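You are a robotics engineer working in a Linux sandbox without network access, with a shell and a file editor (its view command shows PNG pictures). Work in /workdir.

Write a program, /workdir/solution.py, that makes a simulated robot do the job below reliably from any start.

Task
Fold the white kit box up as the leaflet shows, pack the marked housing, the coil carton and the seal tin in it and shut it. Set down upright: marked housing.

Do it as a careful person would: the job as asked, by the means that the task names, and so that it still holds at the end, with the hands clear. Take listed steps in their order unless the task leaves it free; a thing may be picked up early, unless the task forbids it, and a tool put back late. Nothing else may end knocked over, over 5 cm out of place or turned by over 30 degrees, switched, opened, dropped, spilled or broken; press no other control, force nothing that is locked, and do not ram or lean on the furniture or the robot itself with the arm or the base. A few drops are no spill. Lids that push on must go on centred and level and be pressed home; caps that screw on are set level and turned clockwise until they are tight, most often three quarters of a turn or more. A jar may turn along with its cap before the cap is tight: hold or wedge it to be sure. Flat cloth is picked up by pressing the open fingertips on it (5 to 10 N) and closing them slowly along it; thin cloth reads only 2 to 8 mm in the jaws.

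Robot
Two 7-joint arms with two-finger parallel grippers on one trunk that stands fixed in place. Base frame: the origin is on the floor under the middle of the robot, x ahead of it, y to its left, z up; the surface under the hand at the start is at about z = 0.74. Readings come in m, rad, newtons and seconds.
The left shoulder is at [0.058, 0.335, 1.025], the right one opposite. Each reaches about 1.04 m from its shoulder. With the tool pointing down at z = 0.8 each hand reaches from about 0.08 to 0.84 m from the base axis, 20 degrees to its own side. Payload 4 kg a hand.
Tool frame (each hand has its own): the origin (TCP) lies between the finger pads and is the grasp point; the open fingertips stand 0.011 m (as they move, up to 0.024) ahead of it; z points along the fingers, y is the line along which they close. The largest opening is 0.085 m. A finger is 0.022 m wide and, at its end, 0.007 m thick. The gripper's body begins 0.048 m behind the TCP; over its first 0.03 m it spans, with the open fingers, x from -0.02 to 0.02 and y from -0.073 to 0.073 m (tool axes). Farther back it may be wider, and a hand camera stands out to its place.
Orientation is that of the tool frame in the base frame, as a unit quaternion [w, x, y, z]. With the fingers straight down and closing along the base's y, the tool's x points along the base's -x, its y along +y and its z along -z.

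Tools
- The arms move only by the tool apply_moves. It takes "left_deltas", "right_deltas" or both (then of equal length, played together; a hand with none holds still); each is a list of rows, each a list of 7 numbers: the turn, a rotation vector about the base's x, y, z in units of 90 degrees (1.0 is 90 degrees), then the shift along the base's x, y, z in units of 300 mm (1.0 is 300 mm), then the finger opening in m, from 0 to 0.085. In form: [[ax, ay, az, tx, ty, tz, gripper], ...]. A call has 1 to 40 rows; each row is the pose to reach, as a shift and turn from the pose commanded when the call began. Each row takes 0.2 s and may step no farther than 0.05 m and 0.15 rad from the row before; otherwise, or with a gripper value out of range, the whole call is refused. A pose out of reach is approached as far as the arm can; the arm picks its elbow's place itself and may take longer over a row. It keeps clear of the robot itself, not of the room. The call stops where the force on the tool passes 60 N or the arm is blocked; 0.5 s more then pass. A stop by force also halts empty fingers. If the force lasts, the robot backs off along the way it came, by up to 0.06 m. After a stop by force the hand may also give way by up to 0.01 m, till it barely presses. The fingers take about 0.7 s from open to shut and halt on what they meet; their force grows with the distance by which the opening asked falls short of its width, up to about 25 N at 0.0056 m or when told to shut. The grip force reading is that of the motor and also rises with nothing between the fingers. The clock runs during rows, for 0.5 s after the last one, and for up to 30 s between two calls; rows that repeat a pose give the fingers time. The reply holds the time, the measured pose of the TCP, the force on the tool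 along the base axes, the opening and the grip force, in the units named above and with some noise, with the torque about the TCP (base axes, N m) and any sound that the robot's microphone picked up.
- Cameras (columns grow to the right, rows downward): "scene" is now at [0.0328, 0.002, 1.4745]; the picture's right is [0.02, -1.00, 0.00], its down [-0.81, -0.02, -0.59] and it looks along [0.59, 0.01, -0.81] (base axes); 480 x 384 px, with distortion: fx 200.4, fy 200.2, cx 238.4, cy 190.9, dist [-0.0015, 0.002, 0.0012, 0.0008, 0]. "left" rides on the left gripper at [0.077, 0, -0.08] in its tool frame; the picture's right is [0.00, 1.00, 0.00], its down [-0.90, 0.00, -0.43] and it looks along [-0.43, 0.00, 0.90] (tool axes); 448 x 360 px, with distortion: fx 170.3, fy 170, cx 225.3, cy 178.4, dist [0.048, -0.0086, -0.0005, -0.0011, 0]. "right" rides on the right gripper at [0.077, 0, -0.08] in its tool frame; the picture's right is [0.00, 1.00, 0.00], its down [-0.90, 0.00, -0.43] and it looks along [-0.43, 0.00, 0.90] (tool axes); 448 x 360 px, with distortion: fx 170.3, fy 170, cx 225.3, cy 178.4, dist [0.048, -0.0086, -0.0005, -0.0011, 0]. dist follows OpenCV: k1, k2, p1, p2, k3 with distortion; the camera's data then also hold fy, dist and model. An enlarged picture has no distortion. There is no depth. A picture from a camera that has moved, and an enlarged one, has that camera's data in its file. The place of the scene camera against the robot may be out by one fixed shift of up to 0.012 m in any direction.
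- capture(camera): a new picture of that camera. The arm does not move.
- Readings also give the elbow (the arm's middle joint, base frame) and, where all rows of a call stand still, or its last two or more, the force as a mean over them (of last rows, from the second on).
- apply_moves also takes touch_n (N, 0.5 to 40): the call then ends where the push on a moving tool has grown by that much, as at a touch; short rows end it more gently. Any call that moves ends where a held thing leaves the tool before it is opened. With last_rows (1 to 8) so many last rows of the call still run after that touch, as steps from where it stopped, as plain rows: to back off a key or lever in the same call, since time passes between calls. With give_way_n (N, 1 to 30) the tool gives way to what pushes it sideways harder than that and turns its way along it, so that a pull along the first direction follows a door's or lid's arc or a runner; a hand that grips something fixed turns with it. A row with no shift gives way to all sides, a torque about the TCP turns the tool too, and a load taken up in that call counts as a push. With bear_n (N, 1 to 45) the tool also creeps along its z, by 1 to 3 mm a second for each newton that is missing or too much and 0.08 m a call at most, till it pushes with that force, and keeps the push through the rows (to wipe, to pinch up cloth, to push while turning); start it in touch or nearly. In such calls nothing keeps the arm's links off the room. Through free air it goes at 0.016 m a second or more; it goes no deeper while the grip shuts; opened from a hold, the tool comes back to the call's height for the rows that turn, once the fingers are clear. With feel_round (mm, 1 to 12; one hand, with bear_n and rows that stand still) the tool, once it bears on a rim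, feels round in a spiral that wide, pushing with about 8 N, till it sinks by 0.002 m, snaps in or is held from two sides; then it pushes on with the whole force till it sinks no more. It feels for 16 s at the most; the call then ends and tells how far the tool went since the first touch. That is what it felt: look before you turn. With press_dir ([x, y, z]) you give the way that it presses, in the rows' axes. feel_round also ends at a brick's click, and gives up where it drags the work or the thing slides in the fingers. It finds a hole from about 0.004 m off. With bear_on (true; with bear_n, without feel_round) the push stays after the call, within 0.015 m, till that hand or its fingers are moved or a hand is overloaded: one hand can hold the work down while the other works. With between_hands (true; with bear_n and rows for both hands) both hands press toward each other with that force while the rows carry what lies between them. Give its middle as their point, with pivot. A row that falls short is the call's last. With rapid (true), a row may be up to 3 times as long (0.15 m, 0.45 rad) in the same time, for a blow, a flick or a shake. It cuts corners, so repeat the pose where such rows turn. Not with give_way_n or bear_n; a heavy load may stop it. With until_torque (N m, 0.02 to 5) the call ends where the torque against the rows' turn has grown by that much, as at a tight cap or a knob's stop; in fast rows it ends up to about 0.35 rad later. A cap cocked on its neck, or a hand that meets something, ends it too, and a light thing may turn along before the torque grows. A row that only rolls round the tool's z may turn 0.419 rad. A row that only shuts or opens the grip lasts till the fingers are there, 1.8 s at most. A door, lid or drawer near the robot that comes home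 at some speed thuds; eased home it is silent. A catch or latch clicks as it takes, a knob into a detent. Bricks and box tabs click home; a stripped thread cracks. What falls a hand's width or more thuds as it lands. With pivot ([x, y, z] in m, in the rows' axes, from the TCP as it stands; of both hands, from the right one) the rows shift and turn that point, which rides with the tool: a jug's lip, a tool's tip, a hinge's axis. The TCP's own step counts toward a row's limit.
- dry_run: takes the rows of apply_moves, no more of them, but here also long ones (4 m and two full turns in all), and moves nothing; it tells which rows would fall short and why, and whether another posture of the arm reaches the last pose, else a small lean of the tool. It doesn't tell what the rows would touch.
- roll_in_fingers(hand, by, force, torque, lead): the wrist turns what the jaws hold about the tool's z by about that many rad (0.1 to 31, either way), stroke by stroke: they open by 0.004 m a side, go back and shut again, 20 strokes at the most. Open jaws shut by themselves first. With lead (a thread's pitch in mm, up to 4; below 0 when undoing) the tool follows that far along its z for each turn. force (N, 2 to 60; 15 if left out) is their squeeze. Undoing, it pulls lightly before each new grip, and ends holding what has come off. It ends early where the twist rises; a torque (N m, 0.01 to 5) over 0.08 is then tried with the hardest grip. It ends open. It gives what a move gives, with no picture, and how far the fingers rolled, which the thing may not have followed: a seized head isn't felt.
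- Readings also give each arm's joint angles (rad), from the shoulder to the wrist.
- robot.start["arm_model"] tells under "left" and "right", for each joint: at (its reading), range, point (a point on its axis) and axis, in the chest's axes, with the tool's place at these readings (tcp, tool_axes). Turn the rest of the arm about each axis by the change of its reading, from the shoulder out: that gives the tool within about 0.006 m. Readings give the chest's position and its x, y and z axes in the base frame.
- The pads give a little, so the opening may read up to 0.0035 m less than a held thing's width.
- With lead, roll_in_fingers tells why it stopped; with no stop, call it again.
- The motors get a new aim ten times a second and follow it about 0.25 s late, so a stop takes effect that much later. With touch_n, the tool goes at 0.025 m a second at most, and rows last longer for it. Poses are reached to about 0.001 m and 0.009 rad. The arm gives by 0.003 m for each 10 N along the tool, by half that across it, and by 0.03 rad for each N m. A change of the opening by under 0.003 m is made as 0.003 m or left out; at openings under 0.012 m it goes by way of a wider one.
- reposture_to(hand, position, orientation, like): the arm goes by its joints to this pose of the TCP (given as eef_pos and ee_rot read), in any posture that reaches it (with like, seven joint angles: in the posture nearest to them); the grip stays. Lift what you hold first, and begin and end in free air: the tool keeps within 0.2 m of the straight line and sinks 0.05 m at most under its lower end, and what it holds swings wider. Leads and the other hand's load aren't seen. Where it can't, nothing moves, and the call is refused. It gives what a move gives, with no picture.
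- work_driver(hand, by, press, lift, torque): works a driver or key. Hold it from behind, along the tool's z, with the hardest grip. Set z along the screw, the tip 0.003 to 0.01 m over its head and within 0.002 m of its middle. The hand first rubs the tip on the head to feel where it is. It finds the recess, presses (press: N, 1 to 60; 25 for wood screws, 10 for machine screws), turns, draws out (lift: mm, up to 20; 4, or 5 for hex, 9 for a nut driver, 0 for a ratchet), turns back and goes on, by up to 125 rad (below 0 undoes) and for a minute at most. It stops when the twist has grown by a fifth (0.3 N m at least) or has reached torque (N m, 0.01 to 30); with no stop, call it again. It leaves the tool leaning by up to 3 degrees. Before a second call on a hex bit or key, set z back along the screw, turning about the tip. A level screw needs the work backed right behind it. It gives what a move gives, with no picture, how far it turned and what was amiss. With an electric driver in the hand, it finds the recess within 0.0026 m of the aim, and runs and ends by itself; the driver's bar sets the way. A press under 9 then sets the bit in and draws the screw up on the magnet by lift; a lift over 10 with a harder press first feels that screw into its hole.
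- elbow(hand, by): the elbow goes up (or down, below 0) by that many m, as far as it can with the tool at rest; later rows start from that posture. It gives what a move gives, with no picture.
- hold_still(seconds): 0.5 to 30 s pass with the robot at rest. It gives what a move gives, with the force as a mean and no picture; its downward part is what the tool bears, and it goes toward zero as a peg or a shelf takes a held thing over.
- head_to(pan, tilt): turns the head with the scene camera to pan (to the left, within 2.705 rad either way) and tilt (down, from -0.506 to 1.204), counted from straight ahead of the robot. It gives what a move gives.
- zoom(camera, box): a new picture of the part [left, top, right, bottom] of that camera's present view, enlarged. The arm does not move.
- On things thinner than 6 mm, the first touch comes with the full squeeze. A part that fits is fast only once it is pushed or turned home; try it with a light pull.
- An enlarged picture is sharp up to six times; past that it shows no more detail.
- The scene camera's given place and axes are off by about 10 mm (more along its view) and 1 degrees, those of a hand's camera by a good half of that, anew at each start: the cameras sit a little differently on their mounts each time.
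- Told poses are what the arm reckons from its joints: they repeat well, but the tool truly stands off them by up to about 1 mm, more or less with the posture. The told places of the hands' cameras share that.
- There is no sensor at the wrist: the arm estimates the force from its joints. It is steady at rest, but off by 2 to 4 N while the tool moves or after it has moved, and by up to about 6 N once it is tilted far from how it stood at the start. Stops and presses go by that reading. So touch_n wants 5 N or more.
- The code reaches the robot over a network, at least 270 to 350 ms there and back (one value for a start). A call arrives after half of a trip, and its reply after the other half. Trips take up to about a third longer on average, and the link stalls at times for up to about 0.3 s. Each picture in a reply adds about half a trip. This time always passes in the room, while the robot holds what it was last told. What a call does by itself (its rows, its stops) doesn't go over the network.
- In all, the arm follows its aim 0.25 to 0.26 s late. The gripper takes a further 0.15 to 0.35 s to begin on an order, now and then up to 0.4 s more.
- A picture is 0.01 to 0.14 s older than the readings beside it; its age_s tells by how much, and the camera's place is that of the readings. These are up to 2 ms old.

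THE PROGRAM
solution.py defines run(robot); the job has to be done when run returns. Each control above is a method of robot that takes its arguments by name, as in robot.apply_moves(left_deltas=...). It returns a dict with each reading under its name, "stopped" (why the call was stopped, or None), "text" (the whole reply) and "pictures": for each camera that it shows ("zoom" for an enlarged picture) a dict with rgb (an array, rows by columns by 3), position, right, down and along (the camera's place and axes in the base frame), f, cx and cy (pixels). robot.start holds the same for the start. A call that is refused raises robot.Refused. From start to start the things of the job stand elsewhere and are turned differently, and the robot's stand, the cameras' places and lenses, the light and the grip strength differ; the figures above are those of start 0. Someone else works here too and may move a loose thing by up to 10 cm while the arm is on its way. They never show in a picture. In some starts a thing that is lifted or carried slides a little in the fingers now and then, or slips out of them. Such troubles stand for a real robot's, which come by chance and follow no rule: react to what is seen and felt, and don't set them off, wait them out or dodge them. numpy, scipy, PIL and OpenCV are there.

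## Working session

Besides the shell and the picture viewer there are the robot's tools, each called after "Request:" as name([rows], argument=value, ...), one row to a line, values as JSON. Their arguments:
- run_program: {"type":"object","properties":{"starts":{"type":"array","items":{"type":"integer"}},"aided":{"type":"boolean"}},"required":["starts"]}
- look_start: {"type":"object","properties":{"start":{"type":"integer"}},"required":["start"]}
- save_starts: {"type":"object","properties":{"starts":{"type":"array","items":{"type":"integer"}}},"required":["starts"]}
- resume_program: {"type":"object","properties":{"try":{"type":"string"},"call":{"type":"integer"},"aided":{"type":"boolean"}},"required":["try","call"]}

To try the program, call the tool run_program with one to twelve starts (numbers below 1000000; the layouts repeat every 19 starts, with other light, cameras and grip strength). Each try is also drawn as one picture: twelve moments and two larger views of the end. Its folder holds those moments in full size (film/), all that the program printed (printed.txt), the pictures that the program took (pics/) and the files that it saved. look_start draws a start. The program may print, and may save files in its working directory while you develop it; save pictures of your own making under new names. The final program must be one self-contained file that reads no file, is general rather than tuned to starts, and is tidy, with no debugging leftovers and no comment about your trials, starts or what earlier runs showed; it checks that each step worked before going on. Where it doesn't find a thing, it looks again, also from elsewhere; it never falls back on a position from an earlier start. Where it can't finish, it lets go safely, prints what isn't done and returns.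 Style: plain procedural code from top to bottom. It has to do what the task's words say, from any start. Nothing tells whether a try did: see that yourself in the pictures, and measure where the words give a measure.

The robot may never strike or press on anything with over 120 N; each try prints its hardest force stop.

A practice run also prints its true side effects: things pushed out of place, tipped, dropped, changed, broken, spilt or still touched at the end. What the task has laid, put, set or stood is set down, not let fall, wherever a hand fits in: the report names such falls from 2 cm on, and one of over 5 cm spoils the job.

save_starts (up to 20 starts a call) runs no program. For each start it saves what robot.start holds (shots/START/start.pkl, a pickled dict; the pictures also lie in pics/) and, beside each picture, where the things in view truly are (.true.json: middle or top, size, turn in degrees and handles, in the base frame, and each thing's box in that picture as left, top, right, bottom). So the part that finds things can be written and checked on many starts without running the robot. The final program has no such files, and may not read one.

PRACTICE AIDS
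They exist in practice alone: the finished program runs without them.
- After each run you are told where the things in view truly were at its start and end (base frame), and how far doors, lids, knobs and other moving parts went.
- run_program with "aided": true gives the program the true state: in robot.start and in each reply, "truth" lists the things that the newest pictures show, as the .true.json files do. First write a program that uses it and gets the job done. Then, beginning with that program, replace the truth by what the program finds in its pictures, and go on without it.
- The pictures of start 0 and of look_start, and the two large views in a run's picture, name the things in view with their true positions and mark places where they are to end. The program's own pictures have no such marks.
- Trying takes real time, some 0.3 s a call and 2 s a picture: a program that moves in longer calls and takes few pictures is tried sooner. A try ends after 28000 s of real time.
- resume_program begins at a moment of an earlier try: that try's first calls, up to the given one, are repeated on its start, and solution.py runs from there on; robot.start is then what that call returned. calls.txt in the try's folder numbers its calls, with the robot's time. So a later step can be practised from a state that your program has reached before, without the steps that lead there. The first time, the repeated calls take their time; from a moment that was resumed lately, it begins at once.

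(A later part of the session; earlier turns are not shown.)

Request:
run_program(starts=[201,317,452,588,734,869,1013,2468,5791,13579,86420,314159])

```text
start 201: the program ran to its end; ended at 1129 s after 493 calls; force stops 3, the hardest at 75 N; side effects: none; picture: runs/073_start201/film.png
truly, at the start (base frame, m): white kit box middle [0.595, 0.2, 0.741], turned 174.0 degrees; marked housing middle [0.618, -0.145, 0.756], turned 75.0 degrees; white kit box inside top [0.595, 0.198, 0.743], turned 174.0 degrees; coil carton middle [0.535, -0.207, 0.755], turned 162.0 degrees; seal tin middle [0.758, -0.102, 0.75], turned 20.0 degrees; white kit box right side middle [0.493, 0.21, 0.741], turned to 0.0 degrees (shut 90.0, open 0.0); white kit box right front ear middle [0.502, 0.295, 0.741], turned to -0.0 degrees (shut 90.0, open 0.0); white kit box right back ear middle [0.484, 0.128, 0.741], turned to 0.0 degrees (shut 90.0, open 0.0); white kit box front wall middle [0.604, 0.282, 0.741], turned to -0.0 degrees (shut 90.0, open 0.0); white kit box wall top middle [0.607, 0.307, 0.741], turned to -0.0 degrees (shut 90.0, open 0.0); white kit box inner wall middle [0.609, 0.332, 0.741], turned to 0.0 degrees (shut 90.0, open 0.0); white kit box back wall middle [0.587, 0.117, 0.741], turned to -0.0 degrees (shut 90.0, open 0.0); white kit box right lid wing middle [0.486, 0.046, 0.741], turned to 0.0 degrees (shut 90.0, open 0.0); white kit box left side middle [0.698, 0.189, 0.741], turned to 0.0 degrees (shut 90.0, open 0.0); white kit box left front ear middle [0.707, 0.274, 0.741], turned to -0.0 degrees (shut 90.0, open 0.0); white kit box lid middle [0.579, 0.039, 0.741], turned to -0.0 degrees (shut 90.0, open 0.0)
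truly, at the end (base frame, m): white kit box middle [0.582, -0.245, 0.741], turned 14.0 degrees; marked housing middle [0.577, -0.174, 0.759], turned 110.0 degrees; white kit box inside top [0.581, -0.243, 0.743], turned 14.0 degrees; coil carton middle [0.538, -0.249, 0.758], turned 107.0 degrees; seal tin middle [0.623, -0.203, 0.753], turned 27.0 degrees; red plug middle [0.441, -0.405, 0.747], turned -90.0 degrees; red plug middle [0.441, -0.465, 0.747], turned -90.0 degrees; white kit box left side middle [0.502, -0.264, 0.763], turned to 89.4 degrees (shut 90.0, open 0.0); white kit box left front ear middle [0.542, -0.314, 0.763], turned to 89.5 degrees (shut 90.0, open 0.0); yellow plug middle [0.441, -0.525, 0.747], turned -90.0 degrees; white kit box wall top middle [0.595, -0.302, 0.785], turned to 90.5 degrees (shut 90.0, open 0.0); red air hose middle [0.56, -0.435, 0.743]; white kit box front wall middle [0.596, -0.305, 0.763], turned to 89.3 degrees (shut 90.0, open 0.0); white kit box inner wall middle [0.594, -0.298, 0.763], turned to 88.5 degrees (shut 90.0, open 0.0); white kit box left back ear middle [0.509, -0.195, 0.763], turned to 72.2 degrees (shut 90.0, open 0.0); white kit box left lid wing middle [0.474, -0.124, 0.79], turned to 94.2 degrees (shut 90.0, open 0.0)
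truly, parts that move: white kit box right side turns from 90 (shut) to 0 (open) degrees: 0 at the start, 0 to 135.9 on the way, 89.3 at the end; white kit box right front ear turns from 90 (shut) to 0 (open) degrees: -0 at the start, -3.1 to 155.7 on the way, 89.5 at the end; white kit box right back ear turns from 90 (shut) to 0 (open) degrees: 0 at the start, -3.1 to 155.3 on the way, 38.5 at the end; white kit box front wall turns from 90 (shut) to 0 (open) degrees: -0 at the start, -0 to 95.1 on the way, 89.3 at the end; white kit box wall top turns from 90 (shut) to 0 (open) degrees: -0 at the start, -0 to 95.9 on the way, 90.5 at the end; white kit box inner wall turns from 90 (shut) to 0 (open) degrees: 0 at the start, 0 to 126.8 on the way, 88.5 at the end; white kit box back wall turns from 90 (shut) to 0 (open) degrees: -0 at the start, -1.1 to 4 on the way, 0 at the end; white kit box right lid wing turns from 90 (shut) to 0 (open) degrees: 0 at the start, 0 to 161.1 on the way, 95 at the end
Could not roll the front wall over: the box does not look as it should.
Could not roll the front wall over: stopped in row 2 (right hand): the force on the tool passed its limit at 66 N (the readings are from after the stop); the commanded pose is now the measured one.
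Could not shut the lid: the lid does not come up.
Could not shut the lid: stopped in row 12 (left hand): the force on the tool passed its limit at 75 N (the readings are from after the stop); the commanded pose is now the measured one.
Could not shut the lid: the box does not look as it should.
Could not shut the lid: stopped in row 12 (right hand): the force on the tool passed its limit at 60 N (the readings are from after the stop); the commanded pose is now the measured one.
Could not shut the lid: the box does not look as it should.
Could not shut the lid: the box does not look as it should.
Could not shut the lid: the box is not to be seen.
Could not shut the lid: the box is not to be seen.
Not done: shut the lid.

start 317: the program ran to its end; ended at 605 s after 268 calls; force stops 0; side effects: none; picture: runs/073_start317/film.png
truly, at the start (base frame, m): white kit box middle [0.398, 0.152, 0.741], turned 21.0 degrees; marked housing middle [0.637, -0.066, 0.756], turned 129.0 degrees; white kit box inside top [0.397, 0.154, 0.743], turned 21.0 degrees; coil carton middle [0.49, -0.106, 0.755], turned -169.0 degrees; seal tin middle [0.405, -0.111, 0.75], turned 32.0 degrees; white kit box back wall middle [0.368, 0.23, 0.741], turned to -0.0 degrees (shut 90.0, open 0.0); white kit box right side middle [0.494, 0.188, 0.741], turned to 0.0 degrees (shut 90.0, open 0.0); white kit box right back ear middle [0.465, 0.265, 0.741], turned to 0.0 degrees (shut 90.0, open 0.0); red air hose middle [0.46, -0.385, 0.743]; white kit box front wall middle [0.427, 0.074, 0.741], turned to -0.0 degrees (shut 90.0, open 0.0); white kit box right front ear middle [0.524, 0.108, 0.741], turned to -0.0 degrees (shut 90.0, open 0.0); white kit box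 wall top middle [0.436, 0.051, 0.741], turned to -0.0 degrees (shut 90.0, open 0.0); white kit box left side middle [0.301, 0.116, 0.741], turned to 0.0 degrees (shut 90.0, open 0.0); white kit box lid middle [0.341, 0.303, 0.741], turned to -0.0 degrees (shut 90.0, open 0.0); white kit box left back ear middle [0.272, 0.193, 0.741], turned to 0.0 degrees (shut 90.0, open 0.0); red plug middle [0.341, -0.355, 0.747], turned -90.0 degrees
truly, at the end (base frame, m): white kit box middle [0.466, 0.162, 0.741], turned 1.0 degrees; marked housing middle [0.461, 0.168, 0.759], turned 91.0 degrees; white kit box inside top [0.466, 0.164, 0.743], turned 1.0 degrees; coil carton middle [0.418, 0.167, 0.758], turned -89.0 degrees; seal tin middle [0.507, 0.168, 0.753], turned 11.0 degrees; red plug middle [0.341, -0.355, 0.747], turned -90.0 degrees; red plug middle [0.341, -0.415, 0.747], turned -90.0 degrees; red air hose middle [0.46, -0.385, 0.743]; yellow plug middle [0.341, -0.475, 0.747], turned -90.0 degrees; white kit box left back ear middle [0.408, 0.219, 0.763], turned to 89.3 degrees (shut 90.0, open 0.0); white kit box back wall middle [0.465, 0.225, 0.763], turned to 87.1 degrees (shut 90.0, open 0.0); white kit box right back ear middle [0.523, 0.221, 0.763], turned to 89.3 degrees (shut 90.0, open 0.0); white kit box lid middle [0.466, 0.169, 0.784], turned to 93.0 degrees (shut 90.0, open 0.0); white kit box left lid wing middle [0.39, 0.165, 0.769], turned to 91.9 degrees (shut 90.0, open 0.0); white kit box left side middle [0.385, 0.161, 0.763], turned to 89.5 degrees (shut 90.0, open 0.0); white kit box right lid wing middle [0.542, 0.168, 0.769], turned to 93.1 degrees (shut 90.0, open 0.0)
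truly, parts that move: white kit box back wall turns from 90 (shut) to 0 (open) degrees: -0 at the start, -0.3 to 90.6 on the way, 87.1 at the end; white kit box right side turns from 90 (shut) to 0 (open) degrees: 0 at the start, 0 to 136 on the way, 89.5 at the end; white kit box right back ear turns from 90 (shut) to 0 (open) degrees: 0 at the start, -3.3 to 155.5 on the way, 89.3 at the end; white kit box front wall turns from 90 (shut) to 0 (open) degrees: -0 at the start, -0 to 91.7 on the way, 89.3 at the end; white kit box right front ear turns from 90 (shut) to 0 (open) degrees: -0 at the start, -3.3 to 153.9 on the way, 89.5 at the end; white kit box wall top turns from 90 (shut) to 0 (open) degrees: -0 at the start, -0 to 94.8 on the way, 92.4 at the end; white kit box left side turns from 90 (shut) to 0 (open) degrees: 0 at the start, 0 to 137.3 on the way, 89.5 at the end; white kit box lid turns from 90 (shut) to 0 (open) degrees: -0 at the start, -0.1 to 93 on the way, 93 at the end
The box is folded, packed and shut.

start 452: the program ran to its end; ended at 597 s after 269 calls; force stops 0; side effects: none; picture: runs/073_start452/film.png
truly, at the start (base frame, m): white kit box middle [0.504, 0.144, 0.741], turned -15.0 degrees; marked housing middle [0.576, -0.134, 0.756], turned 166.0 degrees; white kit box inside top [0.504, 0.146, 0.743], turned -15.0 degrees; coil carton middle [0.414, -0.126, 0.755], turned -100.0 degrees; seal tin middle [0.707, -0.068, 0.75], turned 133.0 degrees; white kit box left back ear middle [0.425, 0.25, 0.741], turned to 0.0 degrees (shut 90.0, open 0.0); white kit box left lid wing middle [0.456, 0.326, 0.741], turned to 0.0 degrees (shut 90.0, open 0.0); white kit box back wall middle [0.525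, 0.225, 0.741], turned to -0.0 degrees (shut 90.0, open 0.0); white kit box lid middle [0.545, 0.3, 0.741], turned to -0.0 degrees (shut 90.0, open 0.0); white kit box left side middle [0.404, 0.171, 0.741], turned to 0.0 degrees (shut 90.0, open 0.0); white kit box lid flap middle [0.564, 0.371, 0.741], turned to 0.0 degrees (shut 90.0, open 0.0); white kit box inner wall middle [0.47, 0.016, 0.741], turned to 0.0 degrees (shut 90.0, open 0.0); white kit box right lid wing middle [0.635, 0.279, 0.741], turned to 0.0 degrees (shut 90.0, open 0.0); white kit box right back ear middle [0.624, 0.198, 0.741], turned to 0.0 degrees (shut 90.0, open 0.0); white kit box wall top middle [0.476, 0.04, 0.741], turned to -0.0 degrees (shut 90.0, open 0.0); white kit box right front ear middle [0.582, 0.035, 0.741], turned to -0.0 degrees (shut 90.0, open 0.0)
truly, at the end (base frame, m): white kit box middle [0.504, 0.145, 0.741], turned -4.0 degrees; marked housing middle [0.499, 0.15, 0.759], turned 86.0 degrees; white kit box inside top [0.504, 0.147, 0.743], turned -4.0 degrees; coil carton middle [0.459, 0.154, 0.758], turned -94.0 degrees; seal tin middle [0.545, 0.148, 0.753], turned 119.0 degrees; red plug middle [0.441, -0.405, 0.747], turned -90.0 degrees; red plug middle [0.441, -0.465, 0.747], turned -90.0 degrees; yellow plug middle [0.441, -0.525, 0.747], turned -90.0 degrees; red air hose middle [0.56, -0.435, 0.743]; white kit box left back ear middle [0.45, 0.207, 0.763], turned to 89.3 degrees (shut 90.0, open 0.0); white kit box back wall middle [0.508, 0.208, 0.763], turned to 87.0 degrees (shut 90.0, open 0.0); white kit box left lid wing middle [0.428, 0.154, 0.769], turned to 92.6 degrees (shut 90.0, open 0.0); white kit box lid middle [0.504, 0.152, 0.785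], turned to 92.7 degrees (shut 90.0, open 0.0); white kit box right back ear middle [0.565, 0.2, 0.763], turned to 89.3 degrees (shut 90.0, open 0.0); white kit box left side middle [0.422, 0.15, 0.763], turned to 89.4 degrees (shut 90.0, open 0.0); white kit box right lid wing middle [0.58, 0.145, 0.769], turned to 92.0 degrees (shut 90.0, open 0.0)
truly, parts that move: white kit box left back ear turns from 90 (shut) to 0 (open) degrees: 0 at the start, -3.2 to 154.2 on the way, 89.3 at the end; white kit box left lid wing turns from 90 (shut) to 0 (open) degrees: 0 at the start, 0 to 157.8 on the way, 92.6 at the end; white kit box back wall turns from 90 (shut) to 0 (open) degrees: -0 at the start, -0.3 to 90.6 on the way, 87 at the end; white kit box lid turns from 90 (shut) to 0 (open) degrees: -0 at the start, -0.1 to 92.7 on the way, 92.7 at the end; white kit box left side turns from 90 (shut) to 0 (open) degrees: 0 at the start, 0 to 135.9 on the way, 89.4 at the end; white kit box lid flap turns from 90 (shut) to 0 (open) degrees: 0 at the start, 0 to 114.5 on the way, 86.7 at the end; white kit box inner wall turns from 90 (shut) to 0 (open) degrees: 0 at the start, 0 to 121.6 on the way, 87.3 at the end; white kit box right lid wing turns from 90 (shut) to 0 (open) degrees: 0 at the start, 0 to 157 on the way, 92 at the end
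The box is folded, packed and shut.

start 588: the program ran to its end; ended at 639 s after 271 calls; force stops 0; side effects: none; picture: runs/073_start588/film.png
truly, at the start (base frame, m): white kit box middle [0.459, 0.2, 0.741], turned -5.0 degrees; marked housing middle [0.506, -0.116, 0.756], turned -57.0 degrees; white kit box inside top [0.459, 0.202, 0.743], turned -5.0 degrees; coil carton middle [0.27, -0.12, 0.755], turned -31.0 degrees; seal tin middle [0.331, -0.001, 0.75], turned 54.0 degrees; white kit box back wall middle [0.466, 0.283, 0.741], turned to -0.0 degrees (shut 90.0, open 0.0); white kit box lid middle [0.473, 0.361, 0.741], turned to -0.0 degrees (shut 90.0, open 0.0); white kit box right back ear middle [0.569, 0.274, 0.741], turned to 0.0 degrees (shut 90.0, open 0.0); white kit box left back ear middle [0.363, 0.291, 0.741], turned to 0.0 degrees (shut 90.0, open 0.0); white kit box right side middle [0.562, 0.192, 0.741], turned to 0.0 degrees (shut 90.0, open 0.0); white kit box right lid wing middle [0.565, 0.356, 0.741], turned to 0.0 degrees (shut 90.0, open 0.0); white kit box left side middle [0.356, 0.209, 0.741], turned to 0.0 degrees (shut 90.0, open 0.0); white kit box left lid wing middle [0.38, 0.371, 0.741], turned to 0.0 degrees (shut 90.0, open 0.0); leaflet middle [0.721, 0.223, 0.873], turned -91.0 degrees; white kit box front wall middle [0.452, 0.117, 0.741], turned to -0.0 degrees (shut 90.0, open 0.0); white kit box lid flap middle [0.479, 0.434, 0.741], turned to 0.0 degrees (shut 90.0, open 0.0)
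truly, at the end (base frame, m): white kit box middle [0.461, 0.208, 0.741], turned -2.0 degrees; marked housing middle [0.455, 0.211, 0.759], turned -92.0 degrees; white kit box inside top [0.461, 0.21, 0.743], turned -2.0 degrees; seal tin middle [0.501, 0.211, 0.753], turned 13.0 degrees; red air hose middle [0.41, -0.335, 0.743]; red plug middle [0.291, -0.365, 0.747], turned -90.0 degrees; yellow plug middle [0.291, -0.425, 0.747], turned -90.0 degrees; red plug middle [0.291, -0.305, 0.747], turned -90.0 degrees; white kit box left back ear middle [0.406, 0.269, 0.763], turned to 89.3 degrees (shut 90.0, open 0.0); white kit box back wall middle [0.464, 0.271, 0.763], turned to 87.1 degrees (shut 90.0, open 0.0); white kit box right back ear middle [0.521, 0.264, 0.763], turned to 89.3 degrees (shut 90.0, open 0.0); white kit box lid middle [0.461, 0.215, 0.784], turned to 93.4 degrees (shut 90.0, open 0.0); white kit box left lid wing middle [0.385, 0.215, 0.768], turned to 92.7 degrees (shut 90.0, open 0.0); white kit box left side middle [0.379, 0.211, 0.763], turned to 89.5 degrees (shut 90.0, open 0.0); white kit box right lid wing middle [0.537, 0.21, 0.768], turned to 95.4 degrees (shut 90.0, open 0.0); white kit box right side middle [0.543, 0.205, 0.763], turned to 89.5 degrees (shut 90.0, open 0.0)
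truly, parts that move: white kit box back wall turns from 90 (shut) to 0 (open) degrees: -0 at the start, -0.3 to 90.6 on the way, 87.1 at the end; white kit box lid turns from 90 (shut) to 0 (open) degrees: -0 at the start, -0.2 to 93.4 on the way, 93.4 at the end; white kit box right back ear turns from 90 (shut) to 0 (open) degrees: 0 at the start, -6 to 154.7 on the way, 89.3 at the end; white kit box left back ear turns from 90 (shut) to 0 (open) degrees: 0 at the start, -7.9 to 153.8 on the way, 89.3 at the end; white kit box right side turns from 90 (shut) to 0 (open) degrees: 0 at the start, 0 to 137.3 on the way, 89.5 at the end; white kit box right lid wing turns from 90 (shut) to 0 (open) degrees: 0 at the start, 0 to 162.4 on the way, 95.4 at the end; white kit box left side turns from 90 (shut) to 0 (open) degrees: 0 at the start, -0.1 to 138.2 on the way, 89.5 at the end; white kit box left lid wing turns from 90 (shut) to 0 (open) degrees: 0 at the start, 0 to 157.9 on the way, 92.7 at the end
The box is folded, packed and shut.

start 734: the program ran to its end; ended at 620 s after 270 calls; force stops 0; side effects: none; picture: runs/073_start734/film.png
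truly, at the start (base frame, m): white kit box middle [0.454, 0.152, 0.741], turned -3.0 degrees; marked housing middle [0.461, -0.198, 0.756], turned 101.0 degrees; white kit box inside top [0.454, 0.153, 0.743], turned -3.0 degrees; coil carton middle [0.374, -0.121, 0.755], turned 73.0 degrees; seal tin middle [0.57, -0.194, 0.75], turned -49.0 degrees; white kit box front wall middle [0.45, 0.069, 0.741], turned to -0.0 degrees (shut 90.0, open 0.0); white kit box wall top middle [0.449, 0.044, 0.741], turned to -0.0 degrees (shut 90.0, open 0.0); white kit box inner wall middle [0.448, 0.019, 0.741], turned to 0.0 degrees (shut 90.0, open 0.0); red air hose middle [0.46, -0.435, 0.743]; white kit box left side middle [0.351, 0.157, 0.741], turned to 0.0 degrees (shut 90.0, open 0.0); white kit box left front ear middle [0.347, 0.072, 0.741], turned to -0.0 degrees (shut 90.0, open 0.0); white kit box right side middle [0.557, 0.147, 0.741], turned to 0.0 degrees (shut 90.0, open 0.0); white kit box right front ear middle [0.553, 0.062, 0.741], turned to -0.0 degrees (shut 90.0, open 0.0); white kit box back wall middle [0.458, 0.235, 0.741], turned to -0.0 degrees (shut 90.0, open 0.0); red plug middle [0.341, -0.405, 0.747], turned -90.0 degrees; white kit box left back ear middle [0.355, 0.239, 0.741], turned to 0.0 degrees (shut 90.0, open 0.0)
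truly, at the end (base frame, m): white kit box middle [0.47, 0.151, 0.741], turned -2.0 degrees; marked housing middle [0.465, 0.158, 0.759], turned 88.0 degrees; white kit box inside top [0.47, 0.153, 0.743], turned -2.0 degrees; coil carton middle [0.424, 0.158, 0.758], turned 88.0 degrees; seal tin middle [0.51, 0.155, 0.753], turned -54.0 degrees; red plug middle [0.341, -0.405, 0.747], turned -90.0 degrees; red air hose middle [0.46, -0.435, 0.743]; red plug middle [0.341, -0.465, 0.747], turned -90.0 degrees; yellow plug middle [0.341, -0.525, 0.747], turned -90.0 degrees; white kit box left back ear middle [0.415, 0.212, 0.763], turned to 89.3 degrees (shut 90.0, open 0.0); white kit box back wall middle [0.472, 0.214, 0.763], turned to 87.1 degrees (shut 90.0, open 0.0); white kit box right back ear middle [0.529, 0.207, 0.763], turned to 89.3 degrees (shut 90.0, open 0.0); white kit box lid middle [0.47, 0.158, 0.784], turned to 93.2 degrees (shut 90.0, open 0.0); white kit box left lid wing middle [0.393, 0.159, 0.768], turned to 90.8 degrees (shut 90.0, open 0.0); white kit box left side middle [0.388, 0.155, 0.763], turned to 89.5 degrees (shut 90.0, open 0.0); white kit box right lid wing middle [0.546, 0.153, 0.768], turned to 92.2 degrees (shut 90.0, open 0.0)
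truly, parts that move: white kit box front wall turns from 90 (shut) to 0 (open) degrees: -0 at the start, -0 to 91.2 on the way, 89.3 at the end; white kit box wall top turns from 90 (shut) to 0 (open) degrees: -0 at the start, -0 to 94.6 on the way, 92.5 at the end; white kit box inner wall turns from 90 (shut) to 0 (open) degrees: 0 at the start, 0 to 121.6 on the way, 86.6 at the end; white kit box left side turns from 90 (shut) to 0 (open) degrees: 0 at the start, 0 to 137.5 on the way, 89.5 at the end; white kit box left front ear turns from 90 (shut) to 0 (open) degrees: -0 at the start, -6.5 to 151.3 on the way, 89.5 at the end; white kit box right side turns from 90 (shut) to 0 (open) degrees: 0 at the start, 0 to 136.3 on the way, 89.5 at the end; white kit box right front ear turns from 90 (shut) to 0 (open) degrees: -0 at the start, -3.9 to 154.9 on the way, 89.5 at the end; white kit box back wall turns from 90 (shut) to 0 (open) degrees: -0 at the start, -0.4 to 90.6 on the way, 87.1 at the end
The box is folded, packed and shut.

start 869: the program ran to its end; ended at 601 s after 271 calls; force stops 0; side effects: none; picture: runs/073_start869/film.png
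truly, at the start (base frame, m): white kit box middle [0.363, 0.138, 0.741], turned -11.0 degrees; marked housing middle [0.266, -0.067, 0.756], turned -124.0 degrees; white kit box inside top [0.364, 0.14, 0.743], turned -11.0 degrees; coil carton middle [0.356, -0.143, 0.755], turned -89.0 degrees; seal tin middle [0.5, -0.079, 0.75], turned -103.0 degrees; white kit box right back ear middle [0.48, 0.199, 0.741], turned to 0.0 degrees (shut 90.0, open 0.0); leaflet middle [0.711, 0.122, 0.873], turned -98.0 degrees; white kit box right lid wing middle [0.486, 0.281, 0.741], turned to 0.0 degrees (shut 90.0, open 0.0); white kit box right side middle [0.464, 0.118, 0.741], turned to 0.0 degrees (shut 90.0, open 0.0); white kit box back wall middle [0.379, 0.22, 0.741], turned to -0.0 degrees (shut 90.0, open 0.0); white kit box lid middle [0.395, 0.296, 0.741], turned to -0.0 degrees (shut 90.0, open 0.0); white kit box right front ear middle [0.448, 0.034, 0.741], turned to -0.0 degrees (shut 90.0, open 0.0); white kit box lid flap middle [0.409, 0.368, 0.741], turned to 0.0 degrees (shut 90.0, open 0.0); white kit box front wall middle [0.347, 0.056, 0.741], turned to -0.0 degrees (shut 90.0, open 0.0); white kit box wall top middle [0.342, 0.032, 0.741], turned to -0.0 degrees (shut 90.0, open 0.0); white kit box left back ear middle [0.278, 0.239, 0.741], turned to 0.0 degrees (shut 90.0, open 0.0)
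truly, at the end (base frame, m): white kit box middle [0.425, 0.147, 0.741], turned -4.0 degrees; white kit box inside top [0.425, 0.149, 0.743], turned -4.0 degrees; coil carton middle [0.38, 0.156, 0.758], turned -94.0 degrees; seal tin middle [0.466, 0.151, 0.753], turned -124.0 degrees; red air hose middle [0.41, -0.435, 0.743]; red plug middle [0.291, -0.405, 0.747], turned -90.0 degrees; red plug middle [0.291, -0.465, 0.747], turned -90.0 degrees; yellow plug middle [0.291, -0.525, 0.747], turned -90.0 degrees; white kit box back wall middle [0.429, 0.21, 0.763], turned to 87.1 degrees (shut 90.0, open 0.0); white kit box left back ear middle [0.372, 0.209, 0.763], turned to 89.3 degrees (shut 90.0, open 0.0); white kit box right back ear middle [0.486, 0.202, 0.763], turned to 89.3 degrees (shut 90.0, open 0.0); white kit box lid middle [0.425, 0.154, 0.784], turned to 93.1 degrees (shut 90.0, open 0.0); white kit box left lid wing middle [0.349, 0.157, 0.769], turned to 94.2 degrees (shut 90.0, open 0.0); white kit box left side middle [0.343, 0.153, 0.763], turned to 89.5 degrees (shut 90.0, open 0.0); white kit box right lid wing middle [0.501, 0.147, 0.769], turned to 94.8 degrees (shut 90.0, open 0.0); white kit box right side middle [0.506, 0.142, 0.763], turned to 89.5 degrees (shut 90.0, open 0.0)
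truly, parts that move: white kit box right back ear turns from 90 (shut) to 0 (open) degrees: 0 at the start, -4.6 to 153.5 on the way, 89.3 at the end; white kit box right lid wing turns from 90 (shut) to 0 (open) degrees: 0 at the start, 0 to 161.5 on the way, 94.8 at the end; white kit box right side turns from 90 (shut) to 0 (open) degrees: 0 at the start, 0 to 136.6 on the way, 89.5 at the end; white kit box back wall turns from 90 (shut) to 0 (open) degrees: -0 at the start, -0.5 to 90.6 on the way, 87.1 at the end; white kit box lid turns from 90 (shut) to 0 (open) degrees: -0 at the start, -0.1 to 93.1 on the way, 93.1 at the end; white kit box right front ear turns from 90 (shut) to 0 (open) degrees: -0 at the start, -4.7 to 155.1 on the way, 89.5 at the end; white kit box lid flap turns from 90 (shut) to 0 (open) degrees: 0 at the start, 0 to 105.1 on the way, 86.3 at the end; white kit box front wall turns from 90 (shut) to 0 (open) degrees: -0 at the start, -0 to 91.6 on the way, 89.3 at the end
The box is folded, packed and shut.

start 1013: the program ran to its end; ended at 619 s after 273 calls; force stops 0; side effects: none; picture: runs/073_start1013/film.png
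truly, at the start (base frame, m): white kit box middle [0.4, 0.19, 0.741], turned 38.0 degrees; marked housing middle [0.641, -0.087, 0.756], turned 68.0 degrees; white kit box inside top [0.399, 0.191, 0.743], turned 38.0 degrees; coil carton middle [0.563, -0.047, 0.755], turned 69.0 degrees; seal tin middle [0.446, -0.07, 0.75], turned -101.0 degrees; leaflet middle [0.744, 0.282, 0.873], turned -84.0 degrees; white kit box right side middle [0.482, 0.253, 0.741], turned to 0.0 degrees (shut 90.0, open 0.0); white kit box right front ear middle [0.534, 0.185, 0.741], turned to -0.0 degrees (shut 90.0, open 0.0); white kit box right back ear middle [0.432, 0.318, 0.741], turned to 0.0 degrees (shut 90.0, open 0.0); white kit box front wall middle [0.451, 0.124, 0.741], turned to -0.0 degrees (shut 90.0, open 0.0); white kit box right lid wing middle [0.374, 0.376, 0.741], turned to 0.0 degrees (shut 90.0, open 0.0); white kit box wall top middle [0.466, 0.104, 0.741], turned to -0.0 degrees (shut 90.0, open 0.0); white kit box back wall middle [0.35, 0.256, 0.741], turned to -0.0 degrees (shut 90.0, open 0.0); white kit box inner wall middle [0.481, 0.085, 0.741], turned to -0.0 degrees (shut 90.0, open 0.0); red air hose middle [0.46, -0.285, 0.743]; white kit box lid middle [0.302, 0.318, 0.741], turned to -0.0 degrees (shut 90.0, open 0.0)
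truly, at the end (base frame, m): white kit box middle [0.458, 0.208, 0.741], turned 0.0 degrees; marked housing middle [0.453, 0.213, 0.759], turned 89.0 degrees; white kit box inside top [0.458, 0.209, 0.743], turned 0.0 degrees; coil carton middle [0.412, 0.214, 0.758], turned 89.0 degrees; seal tin middle [0.5, 0.214, 0.753], turned -124.0 degrees; yellow plug middle [0.341, -0.375, 0.747], turned -90.0 degrees; red plug middle [0.341, -0.315, 0.747], turned -90.0 degrees; red air hose middle [0.46, -0.285, 0.743]; red plug middle [0.341, -0.255, 0.747], turned -90.0 degrees; white kit box left back ear middle [0.401, 0.267, 0.763], turned to 89.3 degrees (shut 90.0, open 0.0); white kit box back wall middle [0.459, 0.27, 0.763], turned to 87.1 degrees (shut 90.0, open 0.0); white kit box right back ear middle [0.516, 0.266, 0.763], turned to 89.3 degrees (shut 90.0, open 0.0); white kit box lid middle [0.458, 0.215, 0.784], turned to 93.8 degrees (shut 90.0, open 0.0); white kit box left lid wing middle [0.382, 0.213, 0.768], turned to 93.1 degrees (shut 90.0, open 0.0); white kit box left side middle [0.377, 0.208, 0.763], turned to 89.5 degrees (shut 90.0, open 0.0); white kit box right lid wing middle [0.535, 0.212, 0.768], turned to 93.4 degrees (shut 90.0, open 0.0)
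truly, parts that move: white kit box right side turns from 90 (shut) to 0 (open) degrees: 0 at the start, 0 to 135.8 on the way, 89.5 at the end; white kit box right front ear turns from 90 (shut) to 0 (open) degrees: -0 at the start, -2.9 to 155 on the way, 89.5 at the end; white kit box right back ear turns from 90 (shut) to 0 (open) degrees: 0 at the start, -2.9 to 155.8 on the way, 89.3 at the end; white kit box front wall turns from 90 (shut) to 0 (open) degrees: -0 at the start, -0 to 91.9 on the way, 89.3 at the end; white kit box right lid wing turns from 90 (shut) to 0 (open) degrees: 0 at the start, 0 to 159.4 on the way, 93.4 at the end; white kit box wall top turns from 90 (shut) to 0 (open) degrees: -0 at the start, -0 to 94.5 on the way, 92.5 at the end; white kit box back wall turns from 90 (shut) to 0 (open) degrees: -0 at the start, -0.3 to 90.6 on the way, 87.1 at the end; white kit box inner wall turns from 90 (shut) to 0 (open) degrees: -0 at the start, -0 to 122.1 on the way, 86.6 at the end
The box is folded, packed and shut.

start 2468: the program ran to its end; ended at 606 s after 268 calls; force stops 0; side effects: none; picture: runs/073_start2468/film.png
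truly, at the start (base frame, m): white kit box middle [0.437, 0.082, 0.741], turned 18.0 degrees; marked housing middle [0.539, -0.159, 0.756], turned 108.0 degrees; white kit box inside top [0.436, 0.084, 0.743], turned 18.0 degrees; coil carton middle [0.449, -0.184, 0.755], turned -101.0 degrees; seal tin middle [0.314, -0.163, 0.75], turned -126.0 degrees; white kit box right side middle [0.535, 0.114, 0.741], turned to 0.0 degrees (shut 90.0, open 0.0); white kit box right back ear middle [0.509, 0.193, 0.741], turned to 0.0 degrees (shut 90.0, open 0.0); red air hose middle [0.46, -0.435, 0.743]; white kit box back wall middle [0.411, 0.162, 0.741], turned to -0.0 degrees (shut 90.0, open 0.0); white kit box right front ear middle [0.561, 0.033, 0.741], turned to -0.0 degrees (shut 90.0, open 0.0); white kit box right lid wing middle [0.474, 0.267, 0.741], turned to 0.0 degrees (shut 90.0, open 0.0); leaflet middle [0.759, 0.083, 0.873], turned -96.0 degrees; white kit box front wall middle [0.463, 0.003, 0.741], turned to -0.0 degrees (shut 90.0, open 0.0); white kit box lid middle [0.387, 0.236, 0.741], turned to -0.0 degrees (shut 90.0, open 0.0); red plug middle [0.341, -0.405, 0.747], turned -90.0 degrees; white kit box wall top middle [0.47, -0.02, 0.741], turned to -0.0 degrees (shut 90.0, open 0.0)
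truly, at the end (base frame, m): white kit box middle [0.468, 0.133, 0.741], turned -1.0 degrees; marked housing middle [0.463, 0.137, 0.759], turned 90.0 degrees; white kit box inside top [0.468, 0.135, 0.743], turned -1.0 degrees; coil carton middle [0.424, 0.139, 0.758], turned -91.0 degrees; seal tin middle [0.509, 0.138, 0.753], turned -149.0 degrees; red plug middle [0.341, -0.405, 0.747], turned -90.0 degrees; red air hose middle [0.46, -0.435, 0.743]; red plug middle [0.341, -0.465, 0.747], turned -90.0 degrees; yellow plug middle [0.341, -0.525, 0.747], turned -90.0 degrees; white kit box left back ear middle [0.412, 0.192, 0.763], turned to 89.3 degrees (shut 90.0, open 0.0); white kit box back wall middle [0.469, 0.196, 0.763], turned to 87.0 degrees (shut 90.0, open 0.0); white kit box right back ear middle [0.526, 0.191, 0.763], turned to 89.3 degrees (shut 90.0, open 0.0); white kit box lid middle [0.469, 0.14, 0.785], turned to 92.8 degrees (shut 90.0, open 0.0); white kit box left lid wing middle [0.392, 0.138, 0.769], turned to 92.1 degrees (shut 90.0, open 0.0); white kit box left side middle [0.387, 0.134, 0.763], turned to 89.4 degrees (shut 90.0, open 0.0); folded work t-shirt middle [0.478, 0.788, 0.77], turned -89.0 degrees
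truly, parts that move: white kit box right side turns from 90 (shut) to 0 (open) degrees: 0 at the start, 0 to 135.7 on the way, 89.4 at the end; white kit box right back ear turns from 90 (shut) to 0 (open) degrees: 0 at the start, -2.8 to 156 on the way, 89.3 at the end; white kit box back wall turns from 90 (shut) to 0 (open) degrees: -0 at the start, -0.7 to 90.6 on the way, 87 at the end; white kit box right front ear turns from 90 (shut) to 0 (open) degrees: -0 at the start, -2.8 to 154.4 on the way, 89.5 at the end; white kit box right lid wing turns from 90 (shut) to 0 (open) degrees: 0 at the start, 0 to 157.4 on the way, 92.3 at the end; white kit box front wall turns from 90 (shut) to 0 (open) degrees: -0 at the start, -0 to 91.2 on the way, 89.3 at the end; white kit box lid turns from 90 (shut) to 0 (open) degrees: -0 at the start, -0.1 to 92.8 on the way, 92.8 at the end; white kit box wall top turns from 90 (shut) to 0 (open) degrees: -0 at the start, -0 to 93.3 on the way, 91.3 at the end
The box is folded, packed and shut.

start 5791: the program ran to its end; ended at 608 s after 270 calls; force stops 0; side effects: none; picture: runs/073_start5791/film.png
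truly, at the start (base frame, m): white kit box middle [0.504, 0.144, 0.741], turned -15.0 degrees; marked housing middle [0.576, -0.134, 0.756], turned 166.0 degrees; white kit box inside top [0.504, 0.146, 0.743], turned -15.0 degrees; coil carton middle [0.414, -0.126, 0.755], turned -100.0 degrees; seal tin middle [0.707, -0.068, 0.75], turned 133.0 degrees; white kit box left back ear middle [0.425, 0.25, 0.741], turned to 0.0 degrees (shut 90.0, open 0.0); white kit box back wall middle [0.525, 0.225, 0.741], turned to -0.0 degrees (shut 90.0, open 0.0); white kit box left lid wing middle [0.456, 0.326, 0.741], turned to 0.0 degrees (shut 90.0, open 0.0); white kit box lid middle [0.545, 0.3, 0.741], turned to -0.0 degrees (shut 90.0, open 0.0); white kit box left side middle [0.404, 0.171, 0.741], turned to 0.0 degrees (shut 90.0, open 0.0); white kit box lid flap middle [0.564, 0.371, 0.741], turned to 0.0 degrees (shut 90.0, open 0.0); white kit box right back ear middle [0.624, 0.198, 0.741], turned to 0.0 degrees (shut 90.0, open 0.0); white kit box right lid wing middle [0.635, 0.279, 0.741], turned to 0.0 degrees (shut 90.0, open 0.0); white kit box right side middle [0.604, 0.118, 0.741], turned to 0.0 degrees (shut 90.0, open 0.0); white kit box front wall middle [0.482, 0.064, 0.741], turned to -0.0 degrees (shut 90.0, open 0.0); white kit box left front ear middle [0.382, 0.088, 0.741], turned to -0.0 degrees (shut 90.0, open 0.0)
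truly, at the end (base frame, m): white kit box middle [0.506, 0.143, 0.741], turned -6.0 degrees; marked housing middle [0.502, 0.149, 0.759], turned 84.0 degrees; white kit box inside top [0.506, 0.144, 0.743], turned -6.0 degrees; coil carton middle [0.461, 0.152, 0.758], turned -96.0 degrees; seal tin middle [0.546, 0.144, 0.753], turned 117.0 degrees; red plug middle [0.441, -0.405, 0.747], turned -90.0 degrees; red plug middle [0.441, -0.465, 0.747], turned -90.0 degrees; yellow plug middle [0.441, -0.525, 0.747], turned -90.0 degrees; red air hose middle [0.56, -0.435, 0.743]; white kit box left back ear middle [0.455, 0.207, 0.763], turned to 89.3 degrees (shut 90.0, open 0.0); white kit box back wall middle [0.512, 0.205, 0.763], turned to 87.1 degrees (shut 90.0, open 0.0); white kit box left lid wing middle [0.431, 0.155, 0.768], turned to 94.4 degrees (shut 90.0, open 0.0); white kit box left side middle [0.425, 0.151, 0.763], turned to 89.6 degrees (shut 90.0, open 0.0); white kit box lid middle [0.507, 0.15, 0.784], turned to 93.2 degrees (shut 90.0, open 0.0); white kit box right back ear middle [0.569, 0.195, 0.763], turned to 89.3 degrees (shut 90.0, open 0.0); white kit box right lid wing middle [0.582, 0.14, 0.768], turned to 94.4 degrees (shut 90.0, open 0.0)
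truly, parts that move: white kit box left back ear turns from 90 (shut) to 0 (open) degrees: 0 at the start, -5.6 to 154.1 on the way, 89.3 at the end; white kit box back wall turns from 90 (shut) to 0 (open) degrees: -0 at the start, -0.6 to 90.6 on the way, 87.1 at the end; white kit box left lid wing turns from 90 (shut) to 0 (open) degrees: 0 at the start, 0 to 161 on the way, 94.4 at the end; white kit box lid turns from 90 (shut) to 0 (open) degrees: -0 at the start, -0.1 to 93.2 on the way, 93.2 at the end; white kit box left side turns from 90 (shut) to 0 (open) degrees: 0 at the start, 0 to 137.1 on the way, 89.6 at the end; white kit box lid flap turns from 90 (shut) to 0 (open) degrees: 0 at the start, 0 to 107.4 on the way, 86.2 at the end; white kit box right back ear turns from 90 (shut) to 0 (open) degrees: 0 at the start, -4.5 to 156.4 on the way, 89.3 at the end; white kit box right lid wing turns from 90 (shut) to 0 (open) degrees: 0 at the start, 0 to 161.1 on the way, 94.4 at the end
The box is folded, packed and shut.

start 13579: the program ran to its end; ended at 639 s after 277 calls; force stops 0; side effects: none; picture: runs/073_start13579/film.png
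truly, at the start (base frame, m): white kit box middle [0.398, 0.152, 0.741], turned 21.0 degrees; marked housing middle [0.637, -0.066, 0.756], turned 129.0 degrees; white kit box inside top [0.397, 0.154, 0.743], turned 21.0 degrees; coil carton middle [0.49, -0.106, 0.755], turned -169.0 degrees; seal tin middle [0.405, -0.111, 0.75], turned 32.0 degrees; white kit box right back ear middle [0.465, 0.265, 0.741], turned to 0.0 degrees (shut 90.0, open 0.0); white kit box right side middle [0.494, 0.188, 0.741], turned to 0.0 degrees (shut 90.0, open 0.0); white kit box right lid wing middle [0.427, 0.338, 0.741], turned to 0.0 degrees (shut 90.0, open 0.0); white kit box back wall middle [0.368, 0.23, 0.741], turned to -0.0 degrees (shut 90.0, open 0.0); white kit box right front ear middle [0.524, 0.108, 0.741], turned to -0.0 degrees (shut 90.0, open 0.0); white kit box lid middle [0.341, 0.303, 0.741], turned to -0.0 degrees (shut 90.0, open 0.0); red air hose middle [0.46, -0.385, 0.743]; white kit box front wall middle [0.427, 0.074, 0.741], turned to -0.0 degrees (shut 90.0, open 0.0); red plug middle [0.341, -0.355, 0.747], turned -90.0 degrees; white kit box inner wall middle [0.444, 0.028, 0.741], turned to 0.0 degrees (shut 90.0, open 0.0); white kit box wall top middle [0.436, 0.051, 0.741], turned to -0.0 degrees (shut 90.0, open 0.0)
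truly, at the end (base frame, m): white kit box middle [0.474, 0.171, 0.741], turned 1.0 degrees; marked housing middle [0.469, 0.176, 0.759], turned 92.0 degrees; white kit box inside top [0.474, 0.173, 0.743], turned 1.0 degrees; coil carton middle [0.428, 0.175, 0.758], turned -89.0 degrees; seal tin middle [0.515, 0.177, 0.753], turned 11.0 degrees; red plug middle [0.341, -0.355, 0.747], turned -90.0 degrees; red plug middle [0.341, -0.415, 0.747], turned -90.0 degrees; red air hose middle [0.46, -0.385, 0.743]; yellow plug middle [0.341, -0.475, 0.747], turned -90.0 degrees; white kit box left back ear middle [0.415, 0.228, 0.763], turned to 89.3 degrees (shut 90.0, open 0.0); white kit box back wall middle [0.473, 0.234, 0.763], turned to 87.1 degrees (shut 90.0, open 0.0); white kit box right back ear middle [0.53, 0.231, 0.763], turned to 89.3 degrees (shut 90.0, open 0.0); white kit box lid middle [0.474, 0.178, 0.784], turned to 93.3 degrees (shut 90.0, open 0.0); white kit box left lid wing middle [0.397, 0.174, 0.768], turned to 91.6 degrees (shut 90.0, open 0.0); white kit box left side middle [0.392, 0.169, 0.763], turned to 89.6 degrees (shut 90.0, open 0.0); white kit box right lid wing middle [0.55, 0.177, 0.768], turned to 94.3 degrees (shut 90.0, open 0.0)
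truly, parts that move: white kit box right back ear turns from 90 (shut) to 0 (open) degrees: 0 at the start, -4.1 to 156.5 on the way, 89.3 at the end; white kit box right side turns from 90 (shut) to 0 (open) degrees: 0 at the start, 0 to 136.3 on the way, 89.6 at the end; white kit box right lid wing turns from 90 (shut) to 0 (open) degrees: 0 at the start, 0 to 161.1 on the way, 94.3 at the end; white kit box back wall turns from 90 (shut) to 0 (open) degrees: -0 at the start, -1.3 to 90.6 on the way, 87.1 at the end; white kit box right front ear turns from 90 (shut) to 0 (open) degrees: -0 at the start, -4.1 to 156.9 on the way, 89.5 at the end; white kit box lid turns from 90 (shut) to 0 (open) degrees: -0 at the start, -0.4 to 93.3 on the way, 93.3 at the end; white kit box front wall turns from 90 (shut) to 0 (open) degrees: -0 at the start, -0 to 91.5 on the way, 89.3 at the end; white kit box inner wall turns from 90 (shut) to 0 (open) degrees: 0 at the start, 0 to 122.2 on the way, 86 at the end
The box is folded, packed and shut.

start 86420: the program ran to its end; ended at 741 s after 307 calls; force stops 0; side effects: none; picture: runs/073_start86420/film.png
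truly, at the start (base frame, m): white kit box middle [0.376, 0.166, 0.741], turned 175.0 degrees; marked housing middle [0.296, -0.183, 0.756], turned -79.0 degrees; white kit box inside top [0.376, 0.164, 0.743], turned 175.0 degrees; coil carton middle [0.518, -0.125, 0.755], turned -56.0 degrees; seal tin middle [0.439, -0.143, 0.75], turned -28.0 degrees; leaflet middle [0.696, 0.179, 0.873], turned -103.0 degrees; white kit box left side middle [0.479, 0.158, 0.741], turned to 0.0 degrees (shut 90.0, open 0.0); white kit box left front ear middle [0.486, 0.243, 0.741], turned to -0.0 degrees (shut 90.0, open 0.0); white kit box left back ear middle [0.472, 0.075, 0.741], turned to 0.0 degrees (shut 90.0, open 0.0); white kit box front wall middle [0.383, 0.249, 0.741], turned to -0.0 degrees (shut 90.0, open 0.0); white kit box wall top middle [0.385, 0.274, 0.741], turned to -0.0 degrees (shut 90.0, open 0.0); white kit box inner wall middle [0.387, 0.298, 0.741], turned to 0.0 degrees (shut 90.0, open 0.0); red air hose middle [0.41, -0.385, 0.743]; white kit box back wall middle [0.369, 0.083, 0.741], turned to -0.0 degrees (shut 90.0, open 0.0); white kit box left lid wing middle [0.455, -0.005, 0.741], turned to 0.0 degrees (shut 90.0, open 0.0); red plug middle [0.291, -0.355, 0.747], turned -90.0 degrees
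truly, at the end (base frame, m): white kit box middle [0.39, 0.15, 0.741], turned 0.0 degrees; white kit box inside top [0.39, 0.152, 0.743], turned 0.0 degrees; coil carton middle [0.343, 0.155, 0.758], turned -89.0 degrees; seal tin middle [0.432, 0.157, 0.753], turned -43.0 degrees; red air hose middle [0.41, -0.385, 0.743]; red plug middle [0.291, -0.355, 0.747], turned -90.0 degrees; red plug middle [0.291, -0.415, 0.747], turned -90.0 degrees; yellow plug middle [0.291, -0.475, 0.747], turned -90.0 degrees; white kit box back wall middle [0.39, 0.213, 0.763], turned to 87.0 degrees (shut 90.0, open 0.0); white kit box left back ear middle [0.332, 0.208, 0.763], turned to 89.3 degrees (shut 90.0, open 0.0); white kit box lid middle [0.39, 0.157, 0.785], turned to 92.8 degrees (shut 90.0, open 0.0); white kit box right lid wing middle [0.466, 0.155, 0.769], turned to 93.4 degrees (shut 90.0, open 0.0); white kit box left lid wing middle [0.314, 0.154, 0.769], turned to 93.6 degrees (shut 90.0, open 0.0); white kit box right side middle [0.472, 0.151, 0.763], turned to 89.6 degrees (shut 90.0, open 0.0); white kit box left side middle [0.308, 0.15, 0.763], turned to 89.6 degrees (shut 90.0, open 0.0); white kit box wall top middle [0.39, 0.092, 0.784], turned to 92.7 degrees (shut 90.0, open 0.0)
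truly, parts that move: white kit box left side turns from 90 (shut) to 0 (open) degrees: 0 at the start, 0 to 137 on the way, 89.6 at the end; white kit box left front ear turns from 90 (shut) to 0 (open) degrees: -0 at the start, -5.5 to 153.2 on the way, 89.5 at the end; white kit box left back ear turns from 90 (shut) to 0 (open) degrees: 0 at the start, -5.5 to 152 on the way, 89.3 at the end; white kit box front wall turns from 90 (shut) to 0 (open) degrees: -0 at the start, -0 to 91.1 on the way, 89.3 at the end; white kit box wall top turns from 90 (shut) to 0 (open) degrees: -0 at the start, -0 to 95 on the way, 92.7 at the end; white kit box inner wall turns from 90 (shut) to 0 (open) degrees: 0 at the start, 0 to 121.3 on the way, 86.4 at the end; white kit box back wall turns from 90 (shut) to 0 (open) degrees: -0 at the start, -0.6 to 90.6 on the way, 87 at the end; white kit box left lid wing turns from 90 (shut) to 0 (open) degrees: 0 at the start, 0 to 159.5 on the way, 93.6 at the end
The box is folded, packed and shut.

start 314159: the program ran to its end; ended at 628 s after 269 calls; force stops 0; side effects: none; picture: runs/073_start314159/film.png
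truly, at the start (base frame, m): white kit box middle [0.398, 0.152, 0.741], turned 21.0 degrees; marked housing middle [0.637, -0.066, 0.756], turned 129.0 degrees; white kit box inside top [0.397, 0.153, 0.743], turned 21.0 degrees; coil carton middle [0.49, -0.106, 0.755], turned -169.0 degrees; seal tin middle [0.405, -0.111, 0.75], turned 32.0 degrees; white kit box right back ear middle [0.465, 0.265, 0.741], turned to 0.0 degrees (shut 90.0, open 0.0); white kit box right side middle [0.494, 0.188, 0.741], turned to 0.0 degrees (shut 90.0, open 0.0); leaflet middle [0.773, 0.239, 0.873], turned -87.0 degrees; white kit box right lid wing middle [0.427, 0.338, 0.741], turned to 0.0 degrees (shut 90.0, open 0.0); white kit box right front ear middle [0.524, 0.108, 0.741], turned to -0.0 degrees (shut 90.0, open 0.0); white kit box back wall middle [0.369, 0.23, 0.741], turned to -0.0 degrees (shut 90.0, open 0.0); white kit box lid middle [0.341, 0.303, 0.741], turned to -0.0 degrees (shut 90.0, open 0.0); white kit box front wall middle [0.427, 0.074, 0.741], turned to -0.0 degrees (shut 90.0, open 0.0); white kit box inner wall middle [0.444, 0.028, 0.741], turned to 0.0 degrees (shut 90.0, open 0.0); white kit box wall top middle [0.436, 0.051, 0.741], turned to -0.0 degrees (shut 90.0, open 0.0); white kit box lid flap middle [0.315, 0.372, 0.741], turned to 0.0 degrees (shut 90.0, open 0.0)
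truly, at the end (base frame, m): white kit box middle [0.464, 0.168, 0.741], turned 1.0 degrees; marked housing middle [0.457, 0.175, 0.759], turned 91.0 degrees; white kit box inside top [0.464, 0.17, 0.743], turned 1.0 degrees; coil carton middle [0.417, 0.172, 0.758], turned -89.0 degrees; seal tin middle [0.505, 0.175, 0.753], turned 12.0 degrees; red plug middle [0.341, -0.355, 0.747], turned -90.0 degrees; red plug middle [0.341, -0.415, 0.747], turned -90.0 degrees; red air hose middle [0.46, -0.385, 0.743]; yellow plug middle [0.341, -0.475, 0.747], turned -90.0 degrees; white kit box back wall middle [0.463, 0.231, 0.763], turned to 87.1 degrees (shut 90.0, open 0.0); white kit box right back ear middle [0.52, 0.228, 0.763], turned to 89.3 degrees (shut 90.0, open 0.0); white kit box lid middle [0.464, 0.175, 0.784], turned to 93.2 degrees (shut 90.0, open 0.0); white kit box left lid wing middle [0.388, 0.172, 0.768], turned to 92.1 degrees (shut 90.0, open 0.0); white kit box left side middle [0.382, 0.167, 0.763], turned to 89.6 degrees (shut 90.0, open 0.0); white kit box right lid wing middle [0.54, 0.174, 0.768], turned to 94.0 degrees (shut 90.0, open 0.0); white kit box right side middle [0.546, 0.17, 0.763], turned to 89.6 degrees (shut 90.0, open 0.0)
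truly, parts that move: white kit box right back ear turns from 90 (shut) to 0 (open) degrees: 0 at the start, -3.6 to 155.8 on the way, 89.3 at the end; white kit box right side turns from 90 (shut) to 0 (open) degrees: 0 at the start, 0 to 136.1 on the way, 89.6 at the end; white kit box right lid wing turns from 90 (shut) to 0 (open) degrees: 0 at the start, 0 to 160.1 on the way, 94 at the end; white kit box right front ear turns from 90 (shut) to 0 (open) degrees: -0 at the start, -3.6 to 156.2 on the way, 89.5 at the end; white kit box back wall turns from 90 (shut) to 0 (open) degrees: -0 at the start, -1.5 to 90.6 on the way, 87.1 at the end; white kit box lid turns from 90 (shut) to 0 (open) degrees: -0 at the start, -0.5 to 93.2 on the way, 93.2 at the end; white kit box front wall turns from 90 (shut) to 0 (open) degrees: -0 at the start, -0 to 91.5 on the way, 89.3 at the end; white kit box inner wall turns from 90 (shut) to 0 (open) degrees: 0 at the start, 0 to 121.9 on the way, 86.3 at the end
The box is folded, packed and shut.
```

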